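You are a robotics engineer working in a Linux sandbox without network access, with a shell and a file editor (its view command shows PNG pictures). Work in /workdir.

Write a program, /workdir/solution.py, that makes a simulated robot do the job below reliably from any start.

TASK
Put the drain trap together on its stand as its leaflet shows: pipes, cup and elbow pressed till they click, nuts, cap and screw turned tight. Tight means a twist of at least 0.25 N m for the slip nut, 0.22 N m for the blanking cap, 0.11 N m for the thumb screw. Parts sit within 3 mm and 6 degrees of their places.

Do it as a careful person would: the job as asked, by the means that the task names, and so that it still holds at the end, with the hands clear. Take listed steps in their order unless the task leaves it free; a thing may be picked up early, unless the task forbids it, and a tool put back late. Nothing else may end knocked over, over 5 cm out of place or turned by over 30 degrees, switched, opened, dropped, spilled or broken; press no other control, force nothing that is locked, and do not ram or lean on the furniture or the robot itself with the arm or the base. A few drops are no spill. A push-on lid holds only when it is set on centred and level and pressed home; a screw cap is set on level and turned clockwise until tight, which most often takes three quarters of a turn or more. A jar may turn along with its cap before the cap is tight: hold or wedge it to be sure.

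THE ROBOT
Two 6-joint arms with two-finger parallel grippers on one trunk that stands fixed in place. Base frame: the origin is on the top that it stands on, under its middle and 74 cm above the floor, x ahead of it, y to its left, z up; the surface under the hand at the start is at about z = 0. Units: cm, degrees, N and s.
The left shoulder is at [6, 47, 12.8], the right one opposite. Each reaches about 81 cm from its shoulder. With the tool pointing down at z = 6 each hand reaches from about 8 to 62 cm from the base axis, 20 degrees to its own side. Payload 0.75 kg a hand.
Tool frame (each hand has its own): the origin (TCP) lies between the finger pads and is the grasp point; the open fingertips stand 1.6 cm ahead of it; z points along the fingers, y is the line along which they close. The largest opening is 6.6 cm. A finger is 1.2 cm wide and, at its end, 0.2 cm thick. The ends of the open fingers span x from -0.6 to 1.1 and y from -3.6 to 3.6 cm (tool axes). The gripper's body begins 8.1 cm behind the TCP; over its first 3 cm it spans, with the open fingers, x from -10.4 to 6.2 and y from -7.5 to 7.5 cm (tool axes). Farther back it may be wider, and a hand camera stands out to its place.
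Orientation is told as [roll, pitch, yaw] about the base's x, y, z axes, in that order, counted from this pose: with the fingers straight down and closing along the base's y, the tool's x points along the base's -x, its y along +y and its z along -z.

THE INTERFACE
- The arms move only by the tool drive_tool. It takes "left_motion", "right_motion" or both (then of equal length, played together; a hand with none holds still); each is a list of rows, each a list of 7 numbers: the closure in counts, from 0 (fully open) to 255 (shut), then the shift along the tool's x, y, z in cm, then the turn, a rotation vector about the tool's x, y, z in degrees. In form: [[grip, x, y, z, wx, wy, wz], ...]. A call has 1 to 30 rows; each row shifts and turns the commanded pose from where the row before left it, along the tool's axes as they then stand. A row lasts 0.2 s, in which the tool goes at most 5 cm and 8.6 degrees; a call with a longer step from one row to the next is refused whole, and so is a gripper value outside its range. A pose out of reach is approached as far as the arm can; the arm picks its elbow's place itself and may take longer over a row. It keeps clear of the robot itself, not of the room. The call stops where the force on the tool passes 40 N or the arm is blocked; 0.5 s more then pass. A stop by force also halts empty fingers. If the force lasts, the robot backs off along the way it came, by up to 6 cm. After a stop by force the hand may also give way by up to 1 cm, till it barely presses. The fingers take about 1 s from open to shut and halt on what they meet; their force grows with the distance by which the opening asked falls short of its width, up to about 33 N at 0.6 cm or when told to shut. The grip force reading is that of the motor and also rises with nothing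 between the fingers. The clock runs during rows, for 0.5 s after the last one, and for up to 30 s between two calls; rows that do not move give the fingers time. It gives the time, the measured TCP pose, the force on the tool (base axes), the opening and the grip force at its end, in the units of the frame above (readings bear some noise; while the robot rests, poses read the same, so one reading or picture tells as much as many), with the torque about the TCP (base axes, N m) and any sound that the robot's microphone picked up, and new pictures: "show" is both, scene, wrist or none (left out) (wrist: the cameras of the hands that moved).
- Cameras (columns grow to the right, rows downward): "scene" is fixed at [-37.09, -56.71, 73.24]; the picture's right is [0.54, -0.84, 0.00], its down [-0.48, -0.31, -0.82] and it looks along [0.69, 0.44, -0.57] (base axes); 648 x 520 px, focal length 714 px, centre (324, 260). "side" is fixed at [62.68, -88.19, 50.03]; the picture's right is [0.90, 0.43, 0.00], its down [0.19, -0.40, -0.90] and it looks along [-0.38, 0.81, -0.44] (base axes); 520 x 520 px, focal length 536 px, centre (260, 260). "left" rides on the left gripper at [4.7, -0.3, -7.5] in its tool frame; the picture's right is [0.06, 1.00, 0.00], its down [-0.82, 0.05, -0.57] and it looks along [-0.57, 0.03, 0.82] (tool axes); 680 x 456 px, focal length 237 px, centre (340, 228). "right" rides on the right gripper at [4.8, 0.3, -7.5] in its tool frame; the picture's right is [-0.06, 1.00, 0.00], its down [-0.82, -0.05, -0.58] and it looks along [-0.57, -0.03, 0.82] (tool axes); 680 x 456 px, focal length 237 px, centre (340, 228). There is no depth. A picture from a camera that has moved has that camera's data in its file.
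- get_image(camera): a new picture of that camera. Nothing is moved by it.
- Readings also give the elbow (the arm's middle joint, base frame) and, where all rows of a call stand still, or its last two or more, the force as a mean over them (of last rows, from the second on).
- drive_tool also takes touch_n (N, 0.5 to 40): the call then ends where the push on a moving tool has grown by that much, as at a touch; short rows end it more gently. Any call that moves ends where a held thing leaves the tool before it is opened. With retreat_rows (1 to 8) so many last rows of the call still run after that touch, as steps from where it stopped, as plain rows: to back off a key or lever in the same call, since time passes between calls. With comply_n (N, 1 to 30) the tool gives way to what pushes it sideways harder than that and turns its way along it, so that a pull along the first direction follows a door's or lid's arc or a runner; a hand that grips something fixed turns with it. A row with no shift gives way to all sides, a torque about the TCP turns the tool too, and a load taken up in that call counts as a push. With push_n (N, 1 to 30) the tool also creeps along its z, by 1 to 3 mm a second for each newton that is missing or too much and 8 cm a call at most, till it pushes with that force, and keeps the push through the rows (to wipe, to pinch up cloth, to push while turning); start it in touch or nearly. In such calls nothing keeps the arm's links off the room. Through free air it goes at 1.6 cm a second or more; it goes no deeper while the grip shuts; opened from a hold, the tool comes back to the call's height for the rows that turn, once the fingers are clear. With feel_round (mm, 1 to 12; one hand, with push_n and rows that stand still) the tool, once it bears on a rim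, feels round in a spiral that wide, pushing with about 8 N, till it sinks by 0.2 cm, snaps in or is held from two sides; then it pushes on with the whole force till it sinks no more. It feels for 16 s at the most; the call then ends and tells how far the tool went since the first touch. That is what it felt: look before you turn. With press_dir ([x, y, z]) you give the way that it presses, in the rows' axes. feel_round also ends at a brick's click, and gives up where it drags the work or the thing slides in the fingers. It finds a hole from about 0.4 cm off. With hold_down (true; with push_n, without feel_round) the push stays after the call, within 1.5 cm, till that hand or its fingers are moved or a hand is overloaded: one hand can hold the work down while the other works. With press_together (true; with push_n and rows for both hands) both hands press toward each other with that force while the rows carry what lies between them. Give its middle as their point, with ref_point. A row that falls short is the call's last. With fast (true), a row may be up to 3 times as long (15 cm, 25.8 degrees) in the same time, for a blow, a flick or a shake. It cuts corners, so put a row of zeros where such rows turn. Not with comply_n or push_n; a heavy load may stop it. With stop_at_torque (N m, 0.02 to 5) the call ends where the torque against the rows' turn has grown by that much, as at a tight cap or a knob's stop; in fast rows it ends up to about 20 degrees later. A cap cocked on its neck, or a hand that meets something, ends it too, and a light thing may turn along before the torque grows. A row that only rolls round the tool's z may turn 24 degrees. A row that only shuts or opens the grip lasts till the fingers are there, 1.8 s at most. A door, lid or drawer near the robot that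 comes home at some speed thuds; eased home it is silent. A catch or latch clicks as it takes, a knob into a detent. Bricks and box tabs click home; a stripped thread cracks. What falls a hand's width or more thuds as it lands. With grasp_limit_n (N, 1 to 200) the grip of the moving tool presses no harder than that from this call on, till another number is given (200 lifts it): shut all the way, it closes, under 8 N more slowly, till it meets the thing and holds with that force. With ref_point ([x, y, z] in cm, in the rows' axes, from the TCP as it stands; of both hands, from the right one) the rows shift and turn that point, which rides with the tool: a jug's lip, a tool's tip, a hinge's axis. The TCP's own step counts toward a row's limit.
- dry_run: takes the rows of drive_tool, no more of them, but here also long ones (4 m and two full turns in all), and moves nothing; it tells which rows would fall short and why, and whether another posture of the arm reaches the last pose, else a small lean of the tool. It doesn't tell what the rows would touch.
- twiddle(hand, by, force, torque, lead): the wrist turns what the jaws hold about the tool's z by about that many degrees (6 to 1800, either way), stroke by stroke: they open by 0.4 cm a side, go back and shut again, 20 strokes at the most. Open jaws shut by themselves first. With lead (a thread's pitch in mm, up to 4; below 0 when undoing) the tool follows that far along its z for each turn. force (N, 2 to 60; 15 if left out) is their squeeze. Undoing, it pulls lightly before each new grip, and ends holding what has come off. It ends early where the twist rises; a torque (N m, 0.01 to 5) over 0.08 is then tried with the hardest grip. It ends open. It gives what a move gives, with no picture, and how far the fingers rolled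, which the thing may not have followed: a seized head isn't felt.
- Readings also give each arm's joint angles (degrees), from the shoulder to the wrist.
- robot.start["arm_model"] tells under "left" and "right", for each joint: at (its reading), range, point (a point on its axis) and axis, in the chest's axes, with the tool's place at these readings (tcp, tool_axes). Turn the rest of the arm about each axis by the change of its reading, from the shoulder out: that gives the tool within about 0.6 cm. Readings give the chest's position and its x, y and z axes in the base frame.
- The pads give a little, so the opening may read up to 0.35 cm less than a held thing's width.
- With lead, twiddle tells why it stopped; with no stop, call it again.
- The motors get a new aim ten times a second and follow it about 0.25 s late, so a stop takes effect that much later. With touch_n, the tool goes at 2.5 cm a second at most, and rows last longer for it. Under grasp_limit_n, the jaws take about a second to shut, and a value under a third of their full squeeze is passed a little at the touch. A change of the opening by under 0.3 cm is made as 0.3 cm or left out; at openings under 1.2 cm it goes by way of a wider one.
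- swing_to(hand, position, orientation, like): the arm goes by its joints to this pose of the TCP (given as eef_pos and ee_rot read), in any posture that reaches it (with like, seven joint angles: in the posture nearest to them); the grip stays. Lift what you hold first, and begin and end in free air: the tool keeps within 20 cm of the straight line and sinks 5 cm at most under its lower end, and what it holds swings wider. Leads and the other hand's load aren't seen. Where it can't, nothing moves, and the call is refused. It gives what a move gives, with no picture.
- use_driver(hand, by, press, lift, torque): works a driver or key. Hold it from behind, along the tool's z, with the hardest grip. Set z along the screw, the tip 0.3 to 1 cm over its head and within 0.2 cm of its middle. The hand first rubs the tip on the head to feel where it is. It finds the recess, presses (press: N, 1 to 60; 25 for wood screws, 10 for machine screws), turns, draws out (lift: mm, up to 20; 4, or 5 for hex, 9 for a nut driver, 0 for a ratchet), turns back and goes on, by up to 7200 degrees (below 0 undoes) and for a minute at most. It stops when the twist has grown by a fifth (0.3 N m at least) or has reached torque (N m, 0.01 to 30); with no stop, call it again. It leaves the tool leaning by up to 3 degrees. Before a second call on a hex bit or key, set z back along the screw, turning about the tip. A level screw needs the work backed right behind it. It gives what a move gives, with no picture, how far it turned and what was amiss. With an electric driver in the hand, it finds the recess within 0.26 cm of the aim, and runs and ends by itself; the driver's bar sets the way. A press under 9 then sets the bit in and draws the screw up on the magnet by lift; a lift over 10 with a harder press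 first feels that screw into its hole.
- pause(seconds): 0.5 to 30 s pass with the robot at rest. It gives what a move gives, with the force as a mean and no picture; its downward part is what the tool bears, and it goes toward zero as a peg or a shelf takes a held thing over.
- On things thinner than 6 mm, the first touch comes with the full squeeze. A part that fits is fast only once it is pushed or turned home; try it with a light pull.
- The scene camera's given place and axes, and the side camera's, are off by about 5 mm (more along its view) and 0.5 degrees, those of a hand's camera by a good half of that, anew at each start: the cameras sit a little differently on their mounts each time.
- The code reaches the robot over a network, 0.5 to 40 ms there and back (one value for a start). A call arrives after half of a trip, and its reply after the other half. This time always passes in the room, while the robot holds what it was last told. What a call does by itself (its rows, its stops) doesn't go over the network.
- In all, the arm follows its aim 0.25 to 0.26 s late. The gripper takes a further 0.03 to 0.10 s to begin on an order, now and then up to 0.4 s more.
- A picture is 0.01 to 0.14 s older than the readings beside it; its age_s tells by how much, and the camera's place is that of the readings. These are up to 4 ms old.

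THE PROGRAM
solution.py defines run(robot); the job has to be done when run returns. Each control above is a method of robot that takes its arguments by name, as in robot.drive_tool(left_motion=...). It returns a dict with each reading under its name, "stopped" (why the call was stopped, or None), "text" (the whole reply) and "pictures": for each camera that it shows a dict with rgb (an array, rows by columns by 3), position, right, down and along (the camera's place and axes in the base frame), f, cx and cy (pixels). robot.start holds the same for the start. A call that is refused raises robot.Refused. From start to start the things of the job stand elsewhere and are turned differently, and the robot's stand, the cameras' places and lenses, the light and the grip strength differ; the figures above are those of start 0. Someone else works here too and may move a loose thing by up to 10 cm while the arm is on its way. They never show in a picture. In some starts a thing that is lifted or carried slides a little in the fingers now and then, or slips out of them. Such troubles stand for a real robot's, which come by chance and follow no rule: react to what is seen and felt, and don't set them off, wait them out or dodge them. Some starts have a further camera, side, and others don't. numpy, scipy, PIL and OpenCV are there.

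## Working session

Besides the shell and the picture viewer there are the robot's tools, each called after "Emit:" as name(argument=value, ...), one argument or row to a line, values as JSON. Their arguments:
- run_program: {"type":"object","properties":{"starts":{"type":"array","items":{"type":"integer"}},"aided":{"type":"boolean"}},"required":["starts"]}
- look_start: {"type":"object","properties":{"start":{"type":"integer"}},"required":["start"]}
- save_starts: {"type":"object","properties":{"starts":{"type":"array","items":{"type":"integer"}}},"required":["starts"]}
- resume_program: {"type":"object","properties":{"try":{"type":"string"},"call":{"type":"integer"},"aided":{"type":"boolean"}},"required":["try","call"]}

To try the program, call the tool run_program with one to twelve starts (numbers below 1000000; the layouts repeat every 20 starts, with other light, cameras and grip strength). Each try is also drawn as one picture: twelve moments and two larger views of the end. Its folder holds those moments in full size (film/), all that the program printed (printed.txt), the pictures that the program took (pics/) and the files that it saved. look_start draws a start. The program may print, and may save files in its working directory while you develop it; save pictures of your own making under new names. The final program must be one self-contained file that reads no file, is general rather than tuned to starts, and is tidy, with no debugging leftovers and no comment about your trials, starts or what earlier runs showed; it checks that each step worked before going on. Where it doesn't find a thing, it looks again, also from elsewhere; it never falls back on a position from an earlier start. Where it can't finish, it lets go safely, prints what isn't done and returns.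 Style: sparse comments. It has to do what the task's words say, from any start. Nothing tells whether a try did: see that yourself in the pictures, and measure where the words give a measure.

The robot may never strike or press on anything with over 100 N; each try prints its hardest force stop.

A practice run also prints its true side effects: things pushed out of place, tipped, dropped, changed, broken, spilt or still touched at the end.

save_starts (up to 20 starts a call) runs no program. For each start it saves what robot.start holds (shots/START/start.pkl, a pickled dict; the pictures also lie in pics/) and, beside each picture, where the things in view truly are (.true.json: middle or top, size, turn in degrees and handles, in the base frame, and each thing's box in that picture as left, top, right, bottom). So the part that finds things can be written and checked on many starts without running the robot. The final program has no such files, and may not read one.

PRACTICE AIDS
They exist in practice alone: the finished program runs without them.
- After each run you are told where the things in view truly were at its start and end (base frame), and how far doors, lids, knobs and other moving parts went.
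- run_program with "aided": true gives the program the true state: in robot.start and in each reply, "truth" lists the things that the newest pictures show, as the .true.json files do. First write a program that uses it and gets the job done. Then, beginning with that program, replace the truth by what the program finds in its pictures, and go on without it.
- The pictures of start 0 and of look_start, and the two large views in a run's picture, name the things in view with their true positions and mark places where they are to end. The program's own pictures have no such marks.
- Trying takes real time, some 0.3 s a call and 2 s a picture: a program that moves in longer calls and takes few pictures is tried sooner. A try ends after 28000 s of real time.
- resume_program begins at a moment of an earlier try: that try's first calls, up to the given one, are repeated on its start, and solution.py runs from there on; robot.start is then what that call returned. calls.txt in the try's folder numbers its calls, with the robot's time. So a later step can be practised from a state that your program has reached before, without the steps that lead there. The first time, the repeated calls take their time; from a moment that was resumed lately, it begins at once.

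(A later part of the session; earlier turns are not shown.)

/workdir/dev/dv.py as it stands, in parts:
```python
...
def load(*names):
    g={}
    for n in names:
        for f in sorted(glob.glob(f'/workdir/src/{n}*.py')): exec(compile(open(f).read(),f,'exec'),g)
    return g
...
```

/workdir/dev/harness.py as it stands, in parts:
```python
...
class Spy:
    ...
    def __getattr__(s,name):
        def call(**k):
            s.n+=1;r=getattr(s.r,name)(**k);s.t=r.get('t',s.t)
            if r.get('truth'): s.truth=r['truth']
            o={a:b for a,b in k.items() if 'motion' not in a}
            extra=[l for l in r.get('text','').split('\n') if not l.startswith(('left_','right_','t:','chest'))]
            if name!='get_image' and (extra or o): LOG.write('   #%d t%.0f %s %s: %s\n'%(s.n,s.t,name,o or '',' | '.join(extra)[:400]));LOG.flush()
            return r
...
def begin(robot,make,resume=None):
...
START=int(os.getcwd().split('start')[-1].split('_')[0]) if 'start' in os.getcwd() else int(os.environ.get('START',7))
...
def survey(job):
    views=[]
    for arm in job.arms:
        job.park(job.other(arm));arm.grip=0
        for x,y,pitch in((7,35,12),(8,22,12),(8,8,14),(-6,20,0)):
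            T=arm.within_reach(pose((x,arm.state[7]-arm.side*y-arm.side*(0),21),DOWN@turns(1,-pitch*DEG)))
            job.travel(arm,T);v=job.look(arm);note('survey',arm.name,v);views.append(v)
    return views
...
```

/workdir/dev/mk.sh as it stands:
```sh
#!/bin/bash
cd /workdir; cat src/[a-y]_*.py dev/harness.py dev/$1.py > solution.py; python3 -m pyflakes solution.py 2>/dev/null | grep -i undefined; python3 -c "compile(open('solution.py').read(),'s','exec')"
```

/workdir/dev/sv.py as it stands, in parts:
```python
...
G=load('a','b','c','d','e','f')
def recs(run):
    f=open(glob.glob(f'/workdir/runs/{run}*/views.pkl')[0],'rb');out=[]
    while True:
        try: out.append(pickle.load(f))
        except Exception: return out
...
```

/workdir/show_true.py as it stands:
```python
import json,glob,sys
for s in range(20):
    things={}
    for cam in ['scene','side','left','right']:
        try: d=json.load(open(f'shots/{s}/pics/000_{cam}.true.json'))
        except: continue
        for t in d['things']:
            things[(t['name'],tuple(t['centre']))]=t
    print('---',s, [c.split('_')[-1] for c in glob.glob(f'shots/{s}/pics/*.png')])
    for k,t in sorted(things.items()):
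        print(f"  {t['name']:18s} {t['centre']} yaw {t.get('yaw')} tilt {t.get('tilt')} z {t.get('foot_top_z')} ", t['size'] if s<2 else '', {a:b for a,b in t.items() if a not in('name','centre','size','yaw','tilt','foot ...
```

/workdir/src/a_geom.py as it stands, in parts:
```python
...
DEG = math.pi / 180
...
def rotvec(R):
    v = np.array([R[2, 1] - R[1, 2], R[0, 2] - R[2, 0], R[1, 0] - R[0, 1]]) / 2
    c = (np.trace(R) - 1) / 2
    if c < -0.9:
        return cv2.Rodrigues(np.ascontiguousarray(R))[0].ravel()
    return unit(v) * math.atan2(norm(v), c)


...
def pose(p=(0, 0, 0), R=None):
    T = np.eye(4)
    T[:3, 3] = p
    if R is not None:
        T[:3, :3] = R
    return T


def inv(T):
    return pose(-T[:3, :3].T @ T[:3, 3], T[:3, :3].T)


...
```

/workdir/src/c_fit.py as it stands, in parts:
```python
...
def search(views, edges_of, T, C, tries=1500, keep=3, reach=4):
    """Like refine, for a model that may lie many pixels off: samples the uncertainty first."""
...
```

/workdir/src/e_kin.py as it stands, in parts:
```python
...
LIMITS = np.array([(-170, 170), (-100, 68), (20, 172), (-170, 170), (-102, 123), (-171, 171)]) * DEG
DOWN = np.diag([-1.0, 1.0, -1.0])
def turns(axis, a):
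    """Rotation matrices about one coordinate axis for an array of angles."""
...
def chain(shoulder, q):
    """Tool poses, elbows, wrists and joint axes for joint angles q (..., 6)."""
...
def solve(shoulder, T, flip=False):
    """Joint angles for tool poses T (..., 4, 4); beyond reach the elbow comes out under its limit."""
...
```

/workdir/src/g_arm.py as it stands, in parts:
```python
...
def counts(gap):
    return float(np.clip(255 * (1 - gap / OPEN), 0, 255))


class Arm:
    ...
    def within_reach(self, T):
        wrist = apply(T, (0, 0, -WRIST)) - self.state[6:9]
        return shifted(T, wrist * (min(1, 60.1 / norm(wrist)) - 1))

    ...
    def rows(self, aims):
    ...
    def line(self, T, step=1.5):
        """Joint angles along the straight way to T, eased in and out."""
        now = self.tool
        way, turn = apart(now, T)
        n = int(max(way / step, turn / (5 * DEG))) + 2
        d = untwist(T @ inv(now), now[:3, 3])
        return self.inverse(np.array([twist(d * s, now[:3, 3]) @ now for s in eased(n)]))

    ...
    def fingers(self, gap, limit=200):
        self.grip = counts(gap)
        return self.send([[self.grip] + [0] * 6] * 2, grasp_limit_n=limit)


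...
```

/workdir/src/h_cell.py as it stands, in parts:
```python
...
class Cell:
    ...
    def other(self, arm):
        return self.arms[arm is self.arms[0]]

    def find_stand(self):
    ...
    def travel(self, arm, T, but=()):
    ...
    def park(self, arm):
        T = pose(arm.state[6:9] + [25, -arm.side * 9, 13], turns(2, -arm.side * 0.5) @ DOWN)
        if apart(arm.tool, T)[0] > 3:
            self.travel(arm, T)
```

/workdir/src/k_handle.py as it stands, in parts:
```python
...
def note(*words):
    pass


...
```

View /workdir/v/s.png

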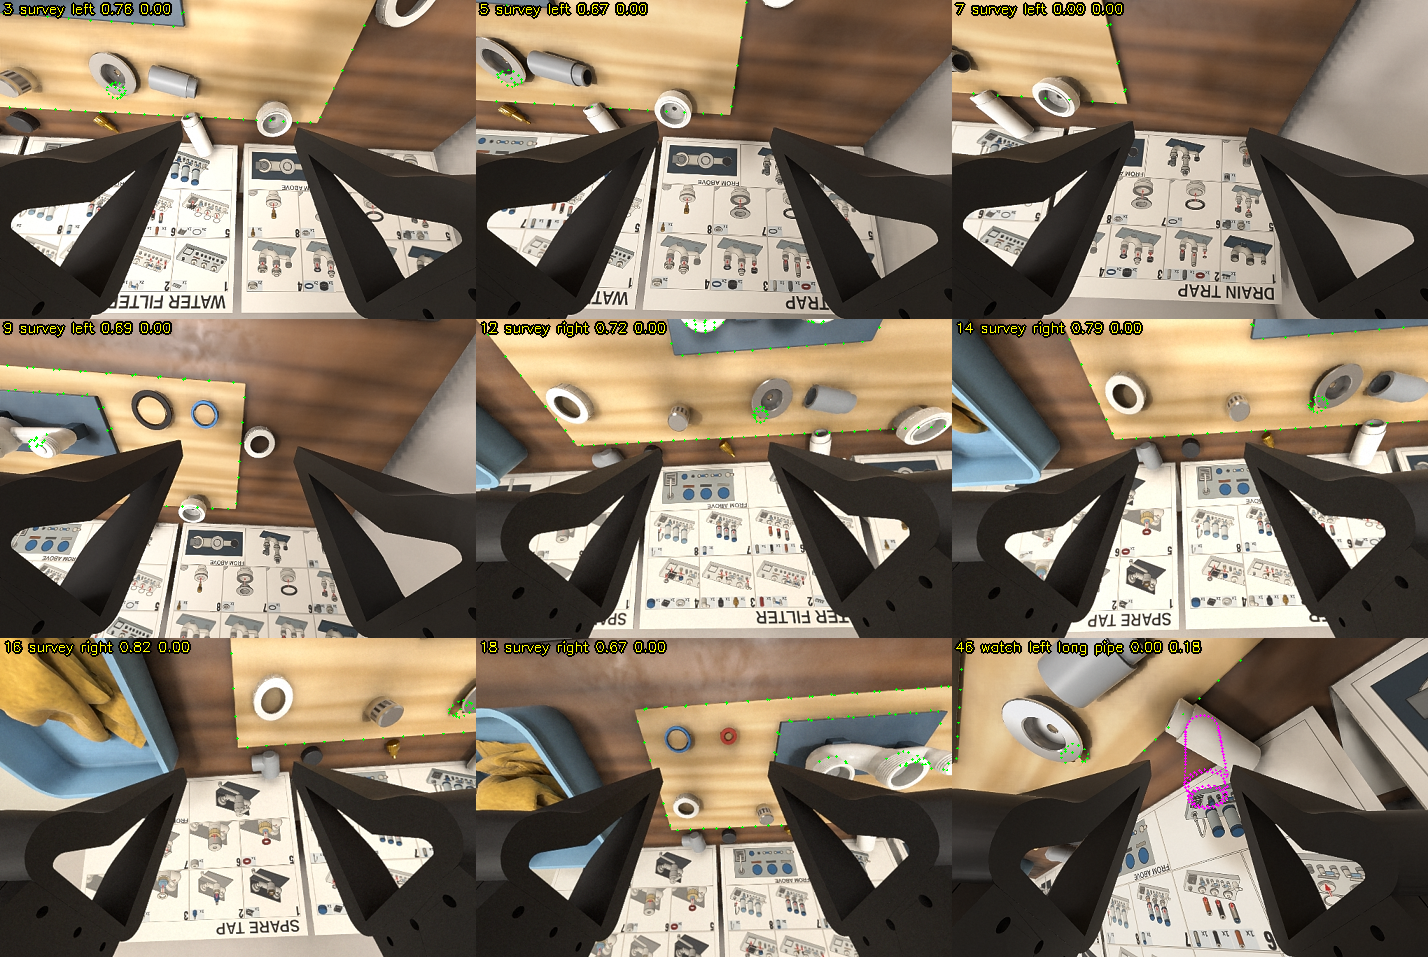

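```bash
cd /workdir; python3 dev/sv.py 009 3,46 1.1 0 no; python3 show_true.py | head -40
```

```text
--- 0 ['scene.png', 'left.png', 'right.png', 'side.png']
  blanking cap       [47.3, 0.3, 1.0] yaw 134.0 tilt 0 z [0.0, 1.9]  [3.6, 3.6, 1.9] 
  branch washer      [23.8, -25.5, 2.0] yaw -90.0 tilt 0 z [1.8, 2.2]  [2.5, 2.5, 0.4] 
  long pipe          [35.7, -2.6, 2.5] yaw -34.0 tilt 90 z [0.9, 4.0]  [3.1, 3.1, 8.2] 
  outlet elbow       [36.3, -31.3, 2.6] yaw 111.0 tilt 90 z [0.5, 4.6]  [5.0, 3.5, 4.6] 
  pipe seal          [23.8, -33.5, 2.1] yaw -90.0 tilt 0 z [1.8, 2.4]  [4.0, 4.0, 0.6] 
  pipe seal          [23.8, 22.5, 2.1] yaw -90.0 tilt 0 z [1.8, 2.4]  [4.0, 4.0, 0.6] 
  short pipe         [41.0, -20.2, 2.4] yaw 111.0 tilt 90 z [0.9, 4.0]  [3.1, 3.1, 6.2] 
  slip nut           [26.9, 29.7, 1.6] yaw -83.0 tilt 15 z [-0.1, 3.3]  [5.0, 5.0, 2.0] 
  slip nut           [37.6, -43.5, 1.0] yaw 170.0 tilt 0 z [0.0, 2.0]  [5.0, 5.0, 2.0] 
  strainer dome      [48.9, -24.4, 1.4] yaw -94.0 tilt 89 z [0.0, 2.9]  [2.9, 2.9, 3.8] 
  thumb screw        [41.5, 5.9, 1.8] yaw 85.0 tilt 90 z [0.9, 2.7]  [1.8, 1.8, 4.1] 
  trap parts board   [32.3, -5.5, 1.1] yaw -90.0 tilt 0 z [0.0, 2.2]  [68.0, 26.0, 2.2] 
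  trap stand         [27.3, -5.5, 5.9] yaw -90.0 tilt 0 z [0.9, 10.9]  [24.0, 10.0, 10.0] 
  waste cup          [51.1, 24.2, 3.2] yaw -47.0 tilt 123 z [-0.9, 7.3]  [5.2, 5.2, 4.2] 
  waste flange       [32.3, 14.5, 1.7] yaw -90.0 tilt 0 z [0.9, 2.5]  [5.6, 5.6, 1.6] 
  waste gasket       [23.8, 14.5, 2.0] yaw -90.0 tilt 0 z [1.8, 2.2]  [5.6, 5.6, 0.4] 
--- 1 ['scene.png', 'left.png', 'right.png', 'side.png']
  blanking cap       [49.6, -21.6, 1.9] yaw 12.0 tilt 0 z [0.9, 2.8]  [3.6, 3.6, 1.9] 
  branch washer      [28.8, -25.5, 2.0] yaw -90.0 tilt 0 z [1.8, 2.2]  [2.5, 2.5, 0.4] 
  long pipe          [53.8, 8.9, 1.5] yaw -93.0 tilt 90 z [0.0, 3.1]  [3.1, 3.1, 8.2] 
  outlet elbow       [44.7, -41.1, 2.1] yaw -172.0 tilt 75 z [-1.0, 5.1]  [5.0, 3.5, 4.6] 
  pipe seal          [28.8, -33.5, 2.1] yaw -90.0 tilt 0 z [1.8, 2.4]  [4.0, 4.0, 0.6] 
  pipe seal          [28.8, 22.5, 2.1] yaw -90.0 tilt 0 z [1.8, 2.4]  [4.0, 4.0, 0.6] 
  short pipe         [52.5, -15.2, 1.9] yaw 0.0 tilt 102 z [-0.4, 4.3]  [3.1, 3.1, 6.2] 
  slip nut           [39.5, 26.4, 1.9] yaw 143.0 tilt 0 z [0.9, 2.9]  [5.0, 5.0, 2.0] 
  slip nut           [49.0, -31.9, 1.9] yaw 40.0 tilt 0 z [0.9, 2.9]  [5.0, 5.0, 2.0] 
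  strainer dome      [37.2, -20.4, 2.8] yaw 83.0 tilt 0 z [0.9, 4.7]  [2.9, 2.9, 3.8] 
  thumb screw        [36.2, 9.3, 1.8] yaw 138.0 tilt 90 z [0.7, 2.8]  [1.8, 1.8, 4.1] 
  trap parts board   [37.3, -5.5, 1.1] yaw -90.0 tilt 0 z [0.0, 2.2]  [68.0, 26.0, 2.2] 
  trap stand         [32.3, -5.5, 5.9] yaw -90.0 tilt 0 z [0.9, 10.9]  [24.0, 10.0, 10.0] 
  waste cup          [53.4, 26.9, 2.4] yaw -110.0 tilt 72 z [-1.8, 6.5]  [5.2, 5.2, 4.2] 
  waste flange       [44.6, 0.2, 1.7] yaw -168.0 tilt 0 z [0.9, 2.5]  [5.6, 5.6, 1.6] 
  waste gasket       [28.8, 14.5, 2.0] yaw -90.0 tilt 0 z [1.8, 2.2]  [5.6, 5.6, 0.4] 
--- 2 ['scene.png', 'left.png', 'right.png', 'side.png']
  blanking cap       [52.0, -3.3, 1.4] yaw -158.0 tilt 16 z [-0.2, 3.0]   
  branch washer      [28.8, -25.5, 2.0] yaw -90.0 tilt 0 z [1.8, 2.2]   
  long pipe          [51.9, 9.9, 2.1] yaw 0.0 tilt 102 z [-0.3, 4.6]   
  outlet elbow       [44.4, -34.1, 2.6] yaw 21.0 tilt 90 z [0.5, 4.6]   
  pipe seal          [28.8, -33.5, 2.1] yaw -90.0 tilt 0 z [1.8, 2.4]   Traceback (most recent call last):
  File "/workdir/show_true.py", line 11, in <module>
    print(f"  {t['name']:18s} {t['centre']} yaw {t.get('yaw')} tilt {t.get('tilt')} z {t.get('foot_top_z')} ", t['size'] if s<2 else '', {a:b for a,b in t.items() if a not in('name','centre','size','yaw','tilt','foot_top_z','box')} or '')
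    ~~~~~^^^^^^^^^^^^^^^^^^^^^^^^^^^^^^^^^^^^^^^^^^^^^^^^^^^^^^^^^^^^^^^^^^^^^^^^^^^^^^^^^^^^^^^^^^^^^^^^^^^^^^^^^^^^^^^^^^^^^^^^^^^^^^^^^^^^^^^^^^^^^^^^^^^^^^^^^^^^^^^^^^^^^^^^^^^^^^^^^^^^^^^^^^^^^^^^^^^^^^^^^^^^^^^^^^^^^^^^^^^^^^^^^^^^^
BrokenPipeError: [Errno 32] Broken pipe
```

View /workdir/v/s.png

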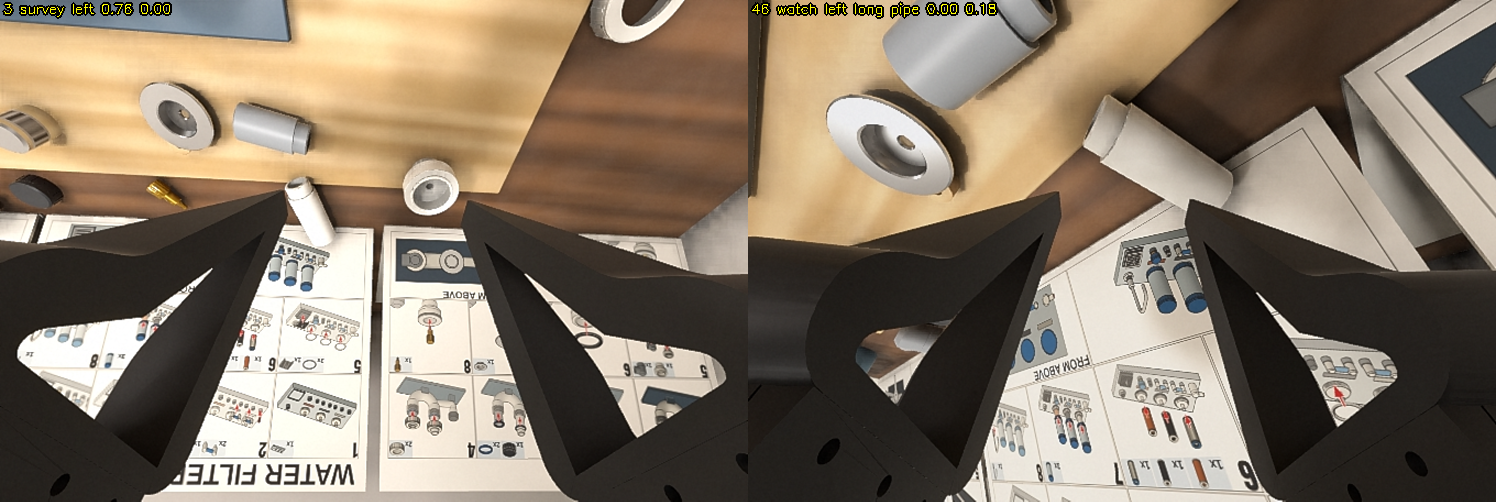

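```bash
cd /workdir; python3 - <<'E'
s=open('dev/harness.py').read()
s=s.replace("""        for x,y,pitch in((7,35,12),(8,22,12),(8,8,14),(-6,20,0)):
            T=arm.within_reach(pose((x,arm.state[7]-arm.side*y-arm.side*(0),21),DOWN@turns(1,-pitch*DEG)))""",
"""        for x,y,pitch in((0,18,2),(0,33,2),(13,33,12),(13,20,12),(12,7,14)):
            T=arm.within_reach(pose((x,arm.side*y,21),DOWN@turns(1,-pitch*DEG)))""")
s=s.replace("if not l.startswith(('left_','right_','t:','chest'))]","if not l.startswith(('left_','right_','t:','chest')) and 'joints allow a turn' not in l]")
open('dev/harness.py','w').write(s)
E
dev/mk.sh x1
```

```text
(no output)
```

Emit:
run_program(
  starts=[7,3],
  aided=true,
)

```text
start 7: the program crashed; ended at 91 s after 62 calls; force stops 0; side effects: tp tail is still touched; picture: runs/010_start7/film.png
truly, at the start (base frame, cm): pipe seal middle [28.8, 22.5, 2.1], turned -90.0 degrees; pipe seal middle [28.8, -33.5, 2.1], turned -90.0 degrees; branch washer middle [28.8, -25.5, 2.0], turned -90.0 degrees; waste gasket middle [28.8, 14.5, 2.0], turned -90.0 degrees; waste flange middle [43.3, -4.4, 1.7], turned -171.0 degrees; strainer dome middle [44.8, -18.3, 2.8], turned 19.0 degrees; long pipe middle [53.3, 6.4, 2.4], turned -180.0 degrees; short pipe middle [43.8, 4.1, 2.4], turned 128.0 degrees; slip nut middle [33.2, 31.7, 1.0], turned -68.0 degrees; slip nut middle [42.3, -34.3, 1.9], turned 93.0 degrees; outlet elbow middle [53.8, -34.3, 1.7], turned -81.0 degrees; blanking cap middle [53.2, -25.6, 1.0], turned -178.0 degrees; waste cup middle [48.1, 19.3, 3.0], turned -54.0 degrees; thumb screw middle [53.0, -10.6, 0.9], turned 35.0 degrees; trap stand middle [32.3, -5.5, 5.9], turned -90.0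 degrees; trap parts board middle [37.3, -5.5, 1.1], turned -90.0 degrees
truly, at the end (base frame, cm): pipe seal middle [28.8, 22.5, 2.1], turned -90.0 degrees; pipe seal middle [28.8, -33.5, 2.1], turned -90.0 degrees; branch washer middle [32.3, 3.0, 9.6], turned 29.0 degrees; waste gasket middle [28.8, 14.5, 2.0], turned -90.0 degrees; waste flange middle [43.3, -4.4, 1.7], turned -171.0 degrees; strainer dome middle [44.8, -18.3, 2.8], turned 19.0 degrees; long pipe middle [33.1, 1.9, 15.4], turned 159.0 degrees; short pipe middle [43.8, 4.1, 2.4], turned 128.0 degrees; slip nut middle [33.2, 31.7, 1.0], turned -68.0 degrees; slip nut middle [42.3, -34.3, 1.9], turned 93.0 degrees; outlet elbow middle [53.8, -34.3, 1.7], turned -81.0 degrees; blanking cap middle [53.2, -25.6, 1.0], turned -178.0 degrees; waste cup middle [48.1, 19.3, 3.0], turned -54.0 degrees; thumb screw middle [53.0, -10.6, 0.9], turned 35.0 degrees; trap stand middle [32.3, -5.5, 5.9], turned -90.0 degrees; trap parts board middle [37.3, -5.5, 1.1], turned -90.0 degrees
Traceback (most recent call last):
  File "solution.py", line 1347, in run
    arm,seat=job.fetch(part);tell(job,part,'held');checkpoint(job,'held%d'%k)
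             ~~~~~~~~~^^^^^^
  File "solution.py", line 1241, in fetch
    arm = self.hand_over(grips, arm)
  File "solution.py", line 1219, in hand_over
    self.grab(taker, part, G, width, min(width + SPREAD_OPEN, OPEN))
    ~~~~~~~~~^^^^^^^^^^^^^^^^^^^^^^^^^^^^^^^^^^^^^^^^^^^^^^^^^^^^^^^
  File "solution.py", line 1175, in grab
    self.travel(arm, part.T @ G @ pose((0, 0, -5.5)))
    ~~~~~~~~~~~^^^^^^^^^^^^^^^^^^^^^^^^^^^^^^^^^^^^^^
  File "solution.py", line 963, in travel
    raise Trouble("out of reach")
<run_path>.Trouble: out of reach

start 3: the program crashed; ended at 100 s after 66 calls; force stops 0; side effects: tp tail is still touched; picture: runs/010_start3/film.png
truly, at the start (base frame, cm): pipe seal middle [28.8, 22.5, 2.1], turned -90.0 degrees; pipe seal middle [28.8, -33.5, 2.1], turned -90.0 degrees; branch washer middle [28.8, -25.5, 2.0], turned -90.0 degrees; waste gasket middle [28.8, 14.5, 2.0], turned -90.0 degrees; waste flange middle [52.2, -1.9, 1.2], turned 18.0 degrees; strainer dome middle [49.1, 5.2, 2.8], turned -95.0 degrees; long pipe middle [53.4, 11.2, 1.6], turned 16.0 degrees; short pipe middle [43.6, -9.3, 2.4], turned 176.0 degrees; slip nut middle [51.1, 23.1, 1.7], turned 142.0 degrees; slip nut middle [35.7, -35.3, 1.9], turned -51.0 degrees; outlet elbow middle [46.3, -37.4, 2.6], turned 86.0 degrees; blanking cap middle [34.7, -26.2, 1.9], turned 29.0 degrees; waste cup middle [35.1, 34.8, 2.1], turned 153.0 degrees; thumb screw middle [54.0, -13.0, 0.9], turned 103.0 degrees; trap stand middle [32.3, -5.5, 5.9], turned -90.0 degrees; trap parts board middle [37.3, -5.5, 1.1], turned -90.0 degrees
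truly, at the end (base frame, cm): pipe seal middle [28.8, 22.5, 2.1], turned -90.0 degrees; pipe seal middle [28.8, -33.5, 2.1], turned -90.0 degrees; branch washer middle [32.3, 3.0, 9.6], turned -1.0 degrees; waste gasket middle [28.8, 14.5, 2.0], turned -90.0 degrees; waste flange middle [52.2, -1.9, 1.2], turned 18.0 degrees; strainer dome middle [49.1, 5.2, 2.8], turned -95.0 degrees; long pipe middle [31.1, 3.5, 17.4], turned 16.0 degrees; short pipe middle [43.6, -9.3, 2.4], turned 176.0 degrees; slip nut middle [51.1, 23.1, 1.7], turned 142.0 degrees; slip nut middle [35.7, -35.3, 1.9], turned -51.0 degrees; outlet elbow middle [46.3, -37.4, 2.6], turned 86.0 degrees; blanking cap middle [40.2, -30.1, 1.9], turned 35.0 degrees; waste cup middle [35.1, 34.8, 2.1], turned 153.0 degrees; thumb screw middle [54.0, -13.0, 0.9], turned 103.0 degrees; trap stand middle [32.3, -5.5, 5.9], turned -90.0 degrees; trap parts board middle [37.3, -5.5, 1.1], turned -90.0 degrees
Traceback (most recent call last):
  File "solution.py", line 1347, in run
    arm,seat=job.fetch(part);tell(job,part,'held');checkpoint(job,'held%d'%k)
             ~~~~~~~~~^^^^^^
  File "solution.py", line 1241, in fetch
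    arm = self.hand_over(grips, arm)
  File "solution.py", line 1219, in hand_over
    self.grab(taker, part, G, width, min(width + SPREAD_OPEN, OPEN))
    ~~~~~~~~~^^^^^^^^^^^^^^^^^^^^^^^^^^^^^^^^^^^^^^^^^^^^^^^^^^^^^^^
  File "solution.py", line 1175, in grab
    self.travel(arm, part.T @ G @ pose((0, 0, -5.5)))
    ~~~~~~~~~~~^^^^^^^^^^^^^^^^^^^^^^^^^^^^^^^^^^^^^^
  File "solution.py", line 963, in travel
    raise Trouble("out of reach")
<run_path>.Trouble: out of reach
```

```bash
cd /workdir; grep -v survey runs/010_start7/log.txt | cut -c1-200; tail -n 22 runs/010_start3/log.txt | cut -c1-200; python3 dev/sv.py 010_start7 "long pipe" 0.7
```

```text
#22 found long pipe score 0.63 n317 3 [ 0.11  0.03 -0.06] tilt 93.38 93
#22 found short pipe score 0.48 n311 3 [ 0.08  0.05 -0.01] tilt 91.11 90
#22 found blanking cap score 0.51 n161 3 [-0.05 -0.03  0.2 ] tilt 4.41 0
#22 found slip nut score 0.84 n213 2 [-0.05  0.01  0.02] tilt 0.47 0
#22 found slip nut score 0.73 n310 3 [0.02 0.01 0.12] tilt 1.22 0
#22 found waste cup score 0.69 n465 3 [0.02 0.02 0.19] tilt 1.81 0
#22 found outlet elbow score 0.47 n198 3 [-0.19  0.69  0.3 ] tilt 88.34 90
#22 found waste flange score 0.52 n370 3 [ 0.09  0.08 -0.11] tilt 2.67 0
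#22 found thumb screw score 0.32 n144 3 [0.08 0.05 0.04] tilt 93.37 90
#22 found strainer dome score 0.44 n181 3 [ 0.02 -0.01  0.09] tilt 1.13 0
== checkpoint found at call 22, t 27, cpu 3
#24 watch right branch washer sure 0.77 score 0.71 n81 [-0.04  0.03  0.01] [ 0.9 -1.5 -0. ]
#26 watch right branch washer sure 0.00 score 0.68 n100 [ 0.02 -0.04  0.04] [0.5 0.5 0. ]
   #28 t38 drive_tool {'grasp_limit_n': 6}: 
#28 grab 0.09 2.19 2.54 F 0.0 4.5
#30 hold right branch washer sure 0.00 score 0.63 n91 [-0.02 -0.02 -0.13] [ 1.5 -3.8 -0.1]
#30 TRUE held branch washer [ -3.7 -20.1   6.5] tilt 2 yaw -91.00 believed [ -3.7  -20.19   6.45] seat [0.   8.59 9.68]
== checkpoint held0 at call 30, t 40, cpu 3
#33 hold right branch washer sure 0.62 score 0.61 n91 [-0.    0.01  0.04] [ 0.4  1.6 -0. ]
#38 hold right branch washer sure 0.64 score 0.56 n91 [ 0.   -0.   -0.01] [ 0.3  0.4 -0. ]
#42 over [0.19 0.19 1.38] 0.60
#42 TRUE  branch washer [ 0.1  8.6 11.2] tilt 1 yaw 29.00 believed [ 0.19  8.78 11.06] seat [0.   8.59 9.68]
== checkpoint over0 at call 42, t 57, cpu 3
#43 down 0.40 [ 0.01 -0.11  0.35] 0.10 [4.67 9.68 0.73]
#44 down 0 [0.11 0.12 0.41] 0.60 [-3.14 -7.29  0.12]
#45 hold right branch washer sure 0.65 score 0.54 n91 [ 0.02 -0.   -0.01] [ 0.2  0.7 -0. ]
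#45 TRUE  branch washer [ 0.   8.5 10.2] tilt 1 yaw 29.00 believed [ 0.13  8.65 10.04] seat [0.   8.59 9.68]
   #46 t61 drive_tool {'grasp_limit_n': 200}: 
#48 watch right branch washer sure 0.58 score 0.56 n81 [-0.14 -0.15 -0.29] [ 1.1 -1.4  0. ]
#48 after [-0.01  8.5   9.76]
#48 TRUE  branch washer [0.  8.5 9.6] tilt 0 yaw 29.00 believed [ 0.13  8.65 10.04] seat [0.   8.59 9.68]
== checkpoint done0 at call 48, t 63, cpu 4
#51 watch left long pipe sure 0.00 score 0.71 n175 [-0.14 -0.03  0.12] [-0.   0.2  0.4]
#53 watch left long pipe sure 0.00 score 0.67 n156 [-0.01 -0.    0.03] [-0.1  0.2 -0.2]
   #57 t80 drive_tool {'grasp_limit_n': 200}: 
#57 grab 0.10 3.08 3.20 F 33.2 0.0
#59 hold left long pipe sure 0.00 score 0.59 n120 [-0.01  0.01  0.05] [ 0.  -0.   0.2]
   #61 t91 drive_tool : left hand out of reach, approached as far as the arm can: row 11 (row 11: the arm would meet the robot's body; short by 0.8 cm and 4.0 degrees)
#62 hold left long pipe sure 0.52 score 0.53 n121 [-0.01  0.01  0.  ] [-0.1  0.7 -0.2]
#34 hold right branch washer sure 0.64 score 0.55 n101 [0.01 0.   0.04] [ 0.1 -0.2 -0. ]
#39 hold right branch washer sure 0.66 score 0.54 n100 [-0.01 -0.01  0.03] [ 0.  -0.9 -0. ]
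#43 over [0.05 0.1  1.04] 0.30
#43 TRUE  branch washer [ 0.   8.6 10.8] tilt 2 yaw 0.00 believed [ 0.05  8.69 10.72] seat [0.   8.59 9.68]
== checkpoint over0 at call 43, t 58, cpu 3
#44 down 0.40 [-0.05  0.04  0.19] 0.10 [ 8.49 16.68  4.1 ]
#45 down 0 [ 0.01 -0.04  0.21] 0.20 [1.52 3.55 0.87]
#46 hold right branch washer sure 0.64 score 0.57 n100 [ 0.03  0.01 -0.01] [ 0.5  0.4 -0. ]
#46 TRUE  branch washer [-0.1  8.5 10. ] tilt 2 yaw 0.00 believed [-0.05  8.56  9.89] seat [0.   8.59 9.68]
   #47 t62 drive_tool {'grasp_limit_n': 200}: 
#49 watch right branch washer sure 0.64 score 0.55 n87 [-0.14 -0.07  0.1 ] [ 0.5 -1.6  0. ]
#49 after [-0.19  8.49  9.99]
#49 TRUE  branch washer [0.  8.5 9.6] tilt 0 yaw -1.00 believed [-0.05  8.56  9.89] seat [0.   8.59 9.68]
== checkpoint done0 at call 49, t 64, cpu 3
#53 watch left long pipe sure 0.00 score 0.71 n146 [0.14 0.09 0.22] [ 1.8 -0.5  0.1]
#55 watch left long pipe sure 0.00 score 0.74 n148 [0.01 0.05 0.02] [-0.3 -0.1  0.1]
   #60 t84 drive_tool {'grasp_limit_n': 200}: 
#60 grab 0.06 3.08 3.20 F 33.0 0.1
#62 hold left long pipe sure 0.00 score 0.63 n120 [-0.01 -0.01 -0.13] [ 0.1  0.4 -0.5]
   #64 t99 drive_tool : left hand out of reach, approached as far as the arm can: row 28 (row 28: the arm would meet the robot's body; short by 0.9 cm and 6.0 degrees)
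   #65 t100 drive_tool : left hand out of reach, approached as far as the arm can: row 1 (row 1: the arm would meet the robot's body; short by 0.7 cm and 5.0 degrees)
#66 hold left long pipe sure 0.68 score 0.60 n120 [-0.    0.01  0.03] [-0.  -0.1  0.1]
```

View /workdir/v/s.png

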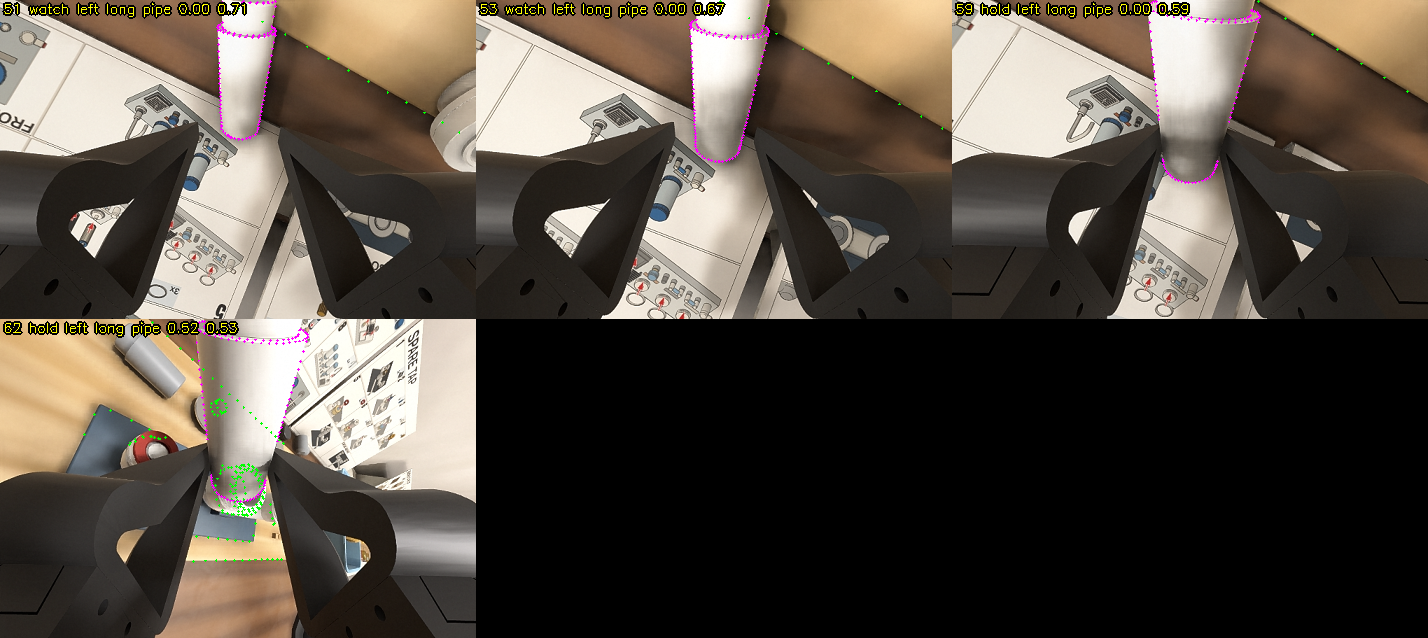

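```bash
cd /workdir; tail -n 3 runs/010_start7/calls.txt | cut -c1-400; ls runs/010_start7 runs/010_start7/film; python3 - <<'E'
import sys;sys.path.insert(0,'dev')
from sv import *
for r in('010_start7','010_start3'):
    e=recs(r)[-1];ck=pickle.load(open(f'runs/{r}/ck_done0.pkl','rb'))
    st=ck['arms'][0]['state'];T=e['tools']['left'][0]
    print(r,(G['solve'](st[6:9],T)-st[:6])/G['DEG'],T[:3,3],T[:3,2])
E
```

```text
60 88.6 s drive_tool
61 91.3 s drive_tool
62 91.3 s get_image
runs/010_start7:
calls.txt
ck_done0.pkl
ck_found.pkl
ck_held0.pkl
ck_over0.pkl
film
film.png
log.txt
pics
printed.txt
solution.py
start.pkl
views.pkl

runs/010_start7/film:
00_0s.png
01_7s.png
02_19s.png
03_25s.png
04_33s.png
05_38s.png
06_52s.png
07_58s.png
08_69s.png
09_74s.png
10_89s.png
11_91s.png
010_start7 [-76.211  19.004 100.879  79.073  44.234  26.507] [-0.467  5.784 14.123] [ 0.777 -0.364 -0.514]
010_start3 [-76.783   8.783 107.325  65.107  42.156  29.614] [-3.883  7.968 17.005] [ 0.715 -0.411 -0.565]
```

View /workdir/runs/010_start7/film.png

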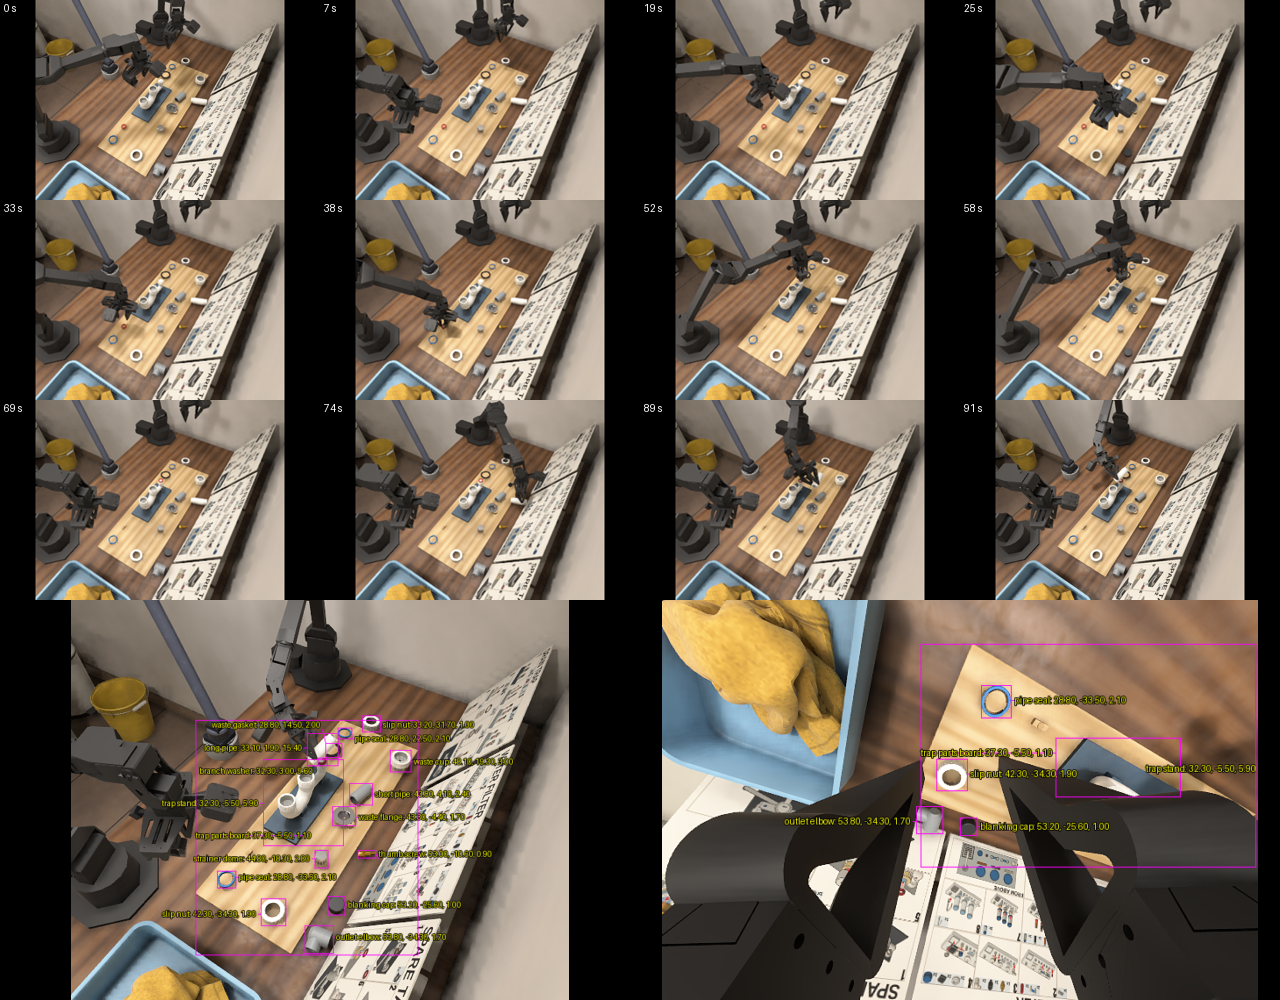

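```bash
cd /workdir; cat > dev/x2.py <<'E'

def rows_for(arm,qs):
    poses=chain(arm.shoulder,np.vstack([arm.aim,qs]))[0];rows=[]
    for A,B in zip(poses,poses[1:]):
        s=inv(A)@B;rows.append([float(v) for v in [arm.grip,*s[:3,3],*(rotvec(s[:3,:3])/DEG)]])
    return rows
def run(robot):
    job=begin(robot,Handler);job.find_stand();rng=np.random.default_rng(START);out=[]
    L,R=job.arms;job.park(R);job.park(L)
    def dry(arm,qs,tag):
        try: r=robot.dry_run(**{arm.name+'_motion':rows_for(arm,qs)})
        except robot.Refused as e: r={'text':'REFUSED '+str(e)}
        out.append(dict(tag=tag,arm=arm.name,qs=qs,text=r['text'],other=job.other(arm).q.copy(),oaim=job.other(arm).aim.copy(),ogap=job.other(arm).gap,gap=arm.gap,sh=arm.shoulder))
    def randR(): return turns(2,rng.uniform(-4,4))@turns(1,math.acos(rng.uniform(-.1,1)))@turns(2,rng.uniform(-4,4))@DOWN
    for arm in (L,R):
        n=0
        while n<(120 if arm is L else 40):
            Rm=randR();w=np.array([rng.uniform(-5,22),arm.side*rng.uniform(-8,30),rng.uniform(8,50)])
            q=solve(arm.shoulder,pose(w+20*Rm[:,2],Rm))
            if np.minimum(q-LIMITS[:,0],LIMITS[:,1]-q).min()<.05 or q[4]<.3: continue
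            s=np.r_[np.linspace(0,.5,6)[1:],np.linspace(.5,1,26)[1:]]
            dry(arm,arm.aim+s[:,None]*(q-arm.aim),'body');n+=1
    for tilt,spin,gap in ((35,0,3),(55,90,3),(10,180,6.5)):
        L.grip=counts(gap);R.grip=counts(gap)
        T=pose((2,5,19),turns(0,-tilt*DEG)@turns(2,(spin-90+(10 if spin==180 else 0))*DEG)@DOWN)
        try: job.travel(L,T)
        except Trouble as e: note(e);continue
        R.fingers(gap);n=0
        while n<70:
            Rm=randR();P=pose(L.read[:3,3]+rng.normal(size=3)*1.0+Rm[:,2]*2,Rm)
            qs=solve(R.shoulder,np.array([P@pose((0,0,-d)) for d in np.linspace(14,0,22)]))
            if np.minimum(qs-LIMITS[:,0],LIMITS[:,1]-qs).min()<.03 or qs[:,4].min()<.3: continue
            dry(R,np.vstack([R.aim+np.linspace(0,1,9)[1:-1,None]*(qs[0]-R.aim),qs]),'arm');n+=1
    pickle.dump(out,open('dry.pkl','wb'))
E
dev/mk.sh x2
```

```text
(no output)
```

Emit:
run_program(
  starts=[7],
)

```text
start 7: the program ran to its end; ended at 25 s after 378 calls; force stops 0; side effects: none; picture: runs/011_start7/film.png
truly, at the start (base frame, cm): pipe seal middle [28.8, 22.5, 2.1], turned -90.0 degrees; pipe seal middle [28.8, -33.5, 2.1], turned -90.0 degrees; branch washer middle [28.8, -25.5, 2.0], turned -90.0 degrees; waste gasket middle [28.8, 14.5, 2.0], turned -90.0 degrees; waste flange middle [43.3, -4.4, 1.7], turned -171.0 degrees; strainer dome middle [44.8, -18.3, 2.8], turned 19.0 degrees; long pipe middle [53.3, 6.4, 2.4], turned -180.0 degrees; short pipe middle [43.8, 4.1, 2.4], turned 128.0 degrees; slip nut middle [33.2, 31.7, 1.0], turned -68.0 degrees; slip nut middle [42.3, -34.3, 1.9], turned 93.0 degrees; outlet elbow middle [53.8, -34.3, 1.7], turned -81.0 degrees; blanking cap middle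 [53.2, -25.6, 1.0], turned -178.0 degrees; waste cup middle [48.1, 19.3, 3.0], turned -54.0 degrees; thumb screw middle [53.0, -10.6, 0.9], turned 35.0 degrees; trap stand middle [32.3, -5.5, 5.9], turned -90.0 degrees; trap parts board middle [37.3, -5.5, 1.1], turned -90.0 degrees
truly, at the end (base frame, cm): pipe seal middle [28.8, 22.5, 2.1], turned -90.0 degrees; pipe seal middle [28.8, -33.5, 2.1], turned -90.0 degrees; branch washer middle [28.8, -25.5, 2.0], turned -90.0 degrees; waste gasket middle [28.8, 14.5, 2.0], turned -90.0 degrees; waste flange middle [43.3, -4.4, 1.7], turned -171.0 degrees; strainer dome middle [44.8, -18.3, 2.8], turned 19.0 degrees; long pipe middle [53.3, 6.4, 2.4], turned -180.0 degrees; short pipe middle [43.8, 4.1, 2.4], turned 128.0 degrees; slip nut middle [33.2, 31.7, 1.0], turned -68.0 degrees; slip nut middle [42.3, -34.3, 1.9], turned 93.0 degrees; outlet elbow middle [53.8, -34.3, 1.7], turned -81.0 degrees; blanking cap middle [53.2, -25.6, 1.0], turned -178.0 degrees; waste cup middle [48.1, 19.3, 3.0], turned -54.0 degrees; thumb screw middle [53.0, -10.6, 0.9], turned 35.0 degrees; trap stand middle [32.3, -5.5, 5.9], turned -90.0 degrees; trap parts board middle [37.3, -5.5, 1.1], turned -90.0 degrees
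```

```bash
cd /workdir; python3 - <<'E'
import pickle,re,collections
D=pickle.load(open('runs/011_start7/dry.pkl','rb'))
for t in('body','arm'):
    ds=[d for d in D if d['tag']==t]
    for d in ds[:4]: print(d['text'][:600],'\n')
    c=collections.Counter(re.sub(r'[-\d.]+','N',d['text'])[:230] for d in ds)
    for k,v in c.most_common(8): print(v,k)
    print('=====')
E
```

```text
left hand would fall short: row 18, 19, 20, 21, 22, 23, 24, 25, 26, 27, 28, 29, 30 (row 18: the arm would meet the robot's body; short by 1.5 cm and 3.0 degrees; no clear posture reaches the last pose from here) 

left hand would fall short: row 23, 24, 25, 26, 27, 28, 29, 30 (row 23: the arm would meet the robot's body; short by 1.7 cm and 2.0 degrees; no clear posture reaches the last pose from here; it does with the tool turned by [3.0, 27.0, -13.0] degrees about the base axes) 

left hand would fall short: row 15, 16, 17, 18, 19, 20, 21, 22, 23, 24, 25, 26, 27, 28, 29, 30 (row 15: the arm would meet the robot's body; short by 0.4 cm and 0.0 degrees; no clear posture reaches the last pose from here) 

every row is in reach 

40 every row is in reach
9 left hand would fall short: row N, N, N, N, N, N, N, N, N, N, N, N, N, N, N (row N: the arm would meet the robot's body; short by N cm and N degrees; no clear posture reaches the last pose from here)
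8 left hand would fall short: row N, N, N, N, N, N, N, N, N, N, N, N, N, N, N, N, N (row N: the arm would meet the robot's body; short by N cm and N degrees; no clear posture reaches the last pose from here)
7 left hand would fall short: row N, N, N, N, N, N, N, N, N, N, N, N, N (row N: the arm would meet the robot's body; short by N cm and N degrees; no clear posture reaches the last pose from here)
7 left hand would fall short: row N, N, N, N, N, N, N, N, N, N, N, N (row N: the arm would meet the robot's body; short by N cm and N degrees; no clear posture reaches the last pose from here)
6 left hand would fall short: row N, N, N, N, N, N, N, N, N, N, N, N, N, N, N, N (row N: the arm would meet the robot's body; short by N cm and N degrees; no clear posture reaches the last pose from here)
5 left hand would fall short: row N, N, N, N, N, N, N, N, N, N, N (row N: the arm would meet the robot's body; short by N cm and N degrees; no clear posture reaches the last pose from here)
5 left hand would fall short: row N, N, N, N, N, N, N, N, N, N, N, N, N, N (row N: the arm would meet the robot's body; short by N cm and N degrees; no clear posture reaches the last pose from here)
=====
every row is in reach 

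right hand would fall short: row 7, 8, 9, 10, 11, 12, 13, 14, 15, 16, 17, 18, 19, 20, 21, 22, 23, 24, 25, 26, 27 (row 7: the arm would meet the robot's body; short by 4.5 cm and 9.0 degrees; another posture of the arm reaches the last pose) 

right hand would fall short: row 7, 8, 9, 10, 11, 12, 13, 14, 15, 16, 17, 18, 19, 20, 21, 22, 23, 24, 25, 26, 27, 28, 29 (row 7: the arm would meet the robot's body; short by 5.4 cm and 15.0 degrees; another posture of the arm reaches the last pose) 

every row is in reach 

95 every row is in reach
15 right hand would fall short: row N, N, N, N, N, N, N, N, N, N, N, N, N, N, N, N, N, N, N, N, N, N, N (row N: the arm would meet the robot's body; short by N cm and N degrees; another posture of the arm reaches the last pose)
12 right hand would fall short: row N, N, N, N, N, N, N, N, N, N, N, N, N, N, N, N, N, N, N, N, N, N, N (row N: the arm would meet the robot's body; short by N cm and N degrees; no clear posture reaches the last pose from here; it do
7 right hand would fall short: row N, N, N, N, N, N, N, N, N, N, N, N, N, N, N, N, N, N, N, N, N (row N: the arm would meet the robot's body; short by N cm and N degrees; another posture of the arm reaches the last pose)
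6 right hand would fall short: row N, N, N, N, N, N, N, N, N, N, N, N, N, N, N, N, N, N, N, N, N, N, N, N (row N: the arm would meet the other arm; short by N cm and N degrees; no clear posture reaches the last pose from here; it do
4 right hand would fall short: row N, N, N, N, N, N, N, N, N, N, N, N, N, N, N, N, N, N, N, N, N, N (row N: the arm would meet the robot's body; short by N cm and N degrees; another posture of the arm reaches the last pose)
3 right hand would fall short: row N, N, N, N, N, N, N, N, N, N, N, N, N, N, N, N, N, N (row N: the arm would meet the robot's body; short by N cm and N degrees; another posture of the arm reaches the last pose)
3 right hand would fall short: row N, N, N, N, N, N, N, N, N, N, N, N, N, N, N (row N: the arm would meet the other arm; short by N cm and N degrees; no clear posture reaches the last pose from here; it does with the tool turned by 
=====
```

```bash
cd /workdir; cat > dev/dr.py <<'E'
import sys;sys.path.insert(0,'/workdir/dev')
from dv import *
import re,collections
G=load('a','b','c','d','e','f');globals().update(G)
D=pickle.load(open('/workdir/runs/011_start7/dry.pkl','rb'))
S=[] # (arm sh, q_ok, q_bad, why, d)
ok=[]
for d in D:
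    m=re.search(r'\(row (\d+): ([^;]*); short by ([\d.]+)',d['text'])
    if m:
        k=int(m[1])-1;S.append((d,k,m[2],float(m[3])));ok+=[(d,q) for q in d['qs'][:k]]
    else: ok+=[(d,q) for q in d['qs']]
if __name__=='__main__':
    print(collections.Counter(s[2] for s in S))
    im=np.full((700,1400,3),255,np.uint8)
    def dot(p,c,r=2):
        cv2.circle(im,(int(350-p[1]*9),int(600-p[0]*9)),r,c,-1);cv2.circle(im,(int(850+np.hypot(p[0],p[1])*9),int(650-p[2]*9)),r,c,-1)
    for d,q in ok: dot(chain(d['sh'],q)[2],(0,200,0),1)
    for d,k,why,sh in S:
        if 'body' in why and sh<2.5: dot(chain(d['sh'],d['qs'][k])[2],(0,0,255),3)
    for v in range(0,60,10):
        cv2.circle(im,(350,600),v*9,(0,0,0),1);cv2.line(im,(850+v*9,0),(850+v*9,650),(0,0,0));cv2.line(im,(850,650-v*9),(1400,650-v*9),(0,0,0))
    cv2.imwrite('/workdir/v/s.png',im)
E
python3 dev/dr.py
```

```text
Counter({"the arm would meet the robot's body": 197, 'the arm would meet the other arm': 38})
```

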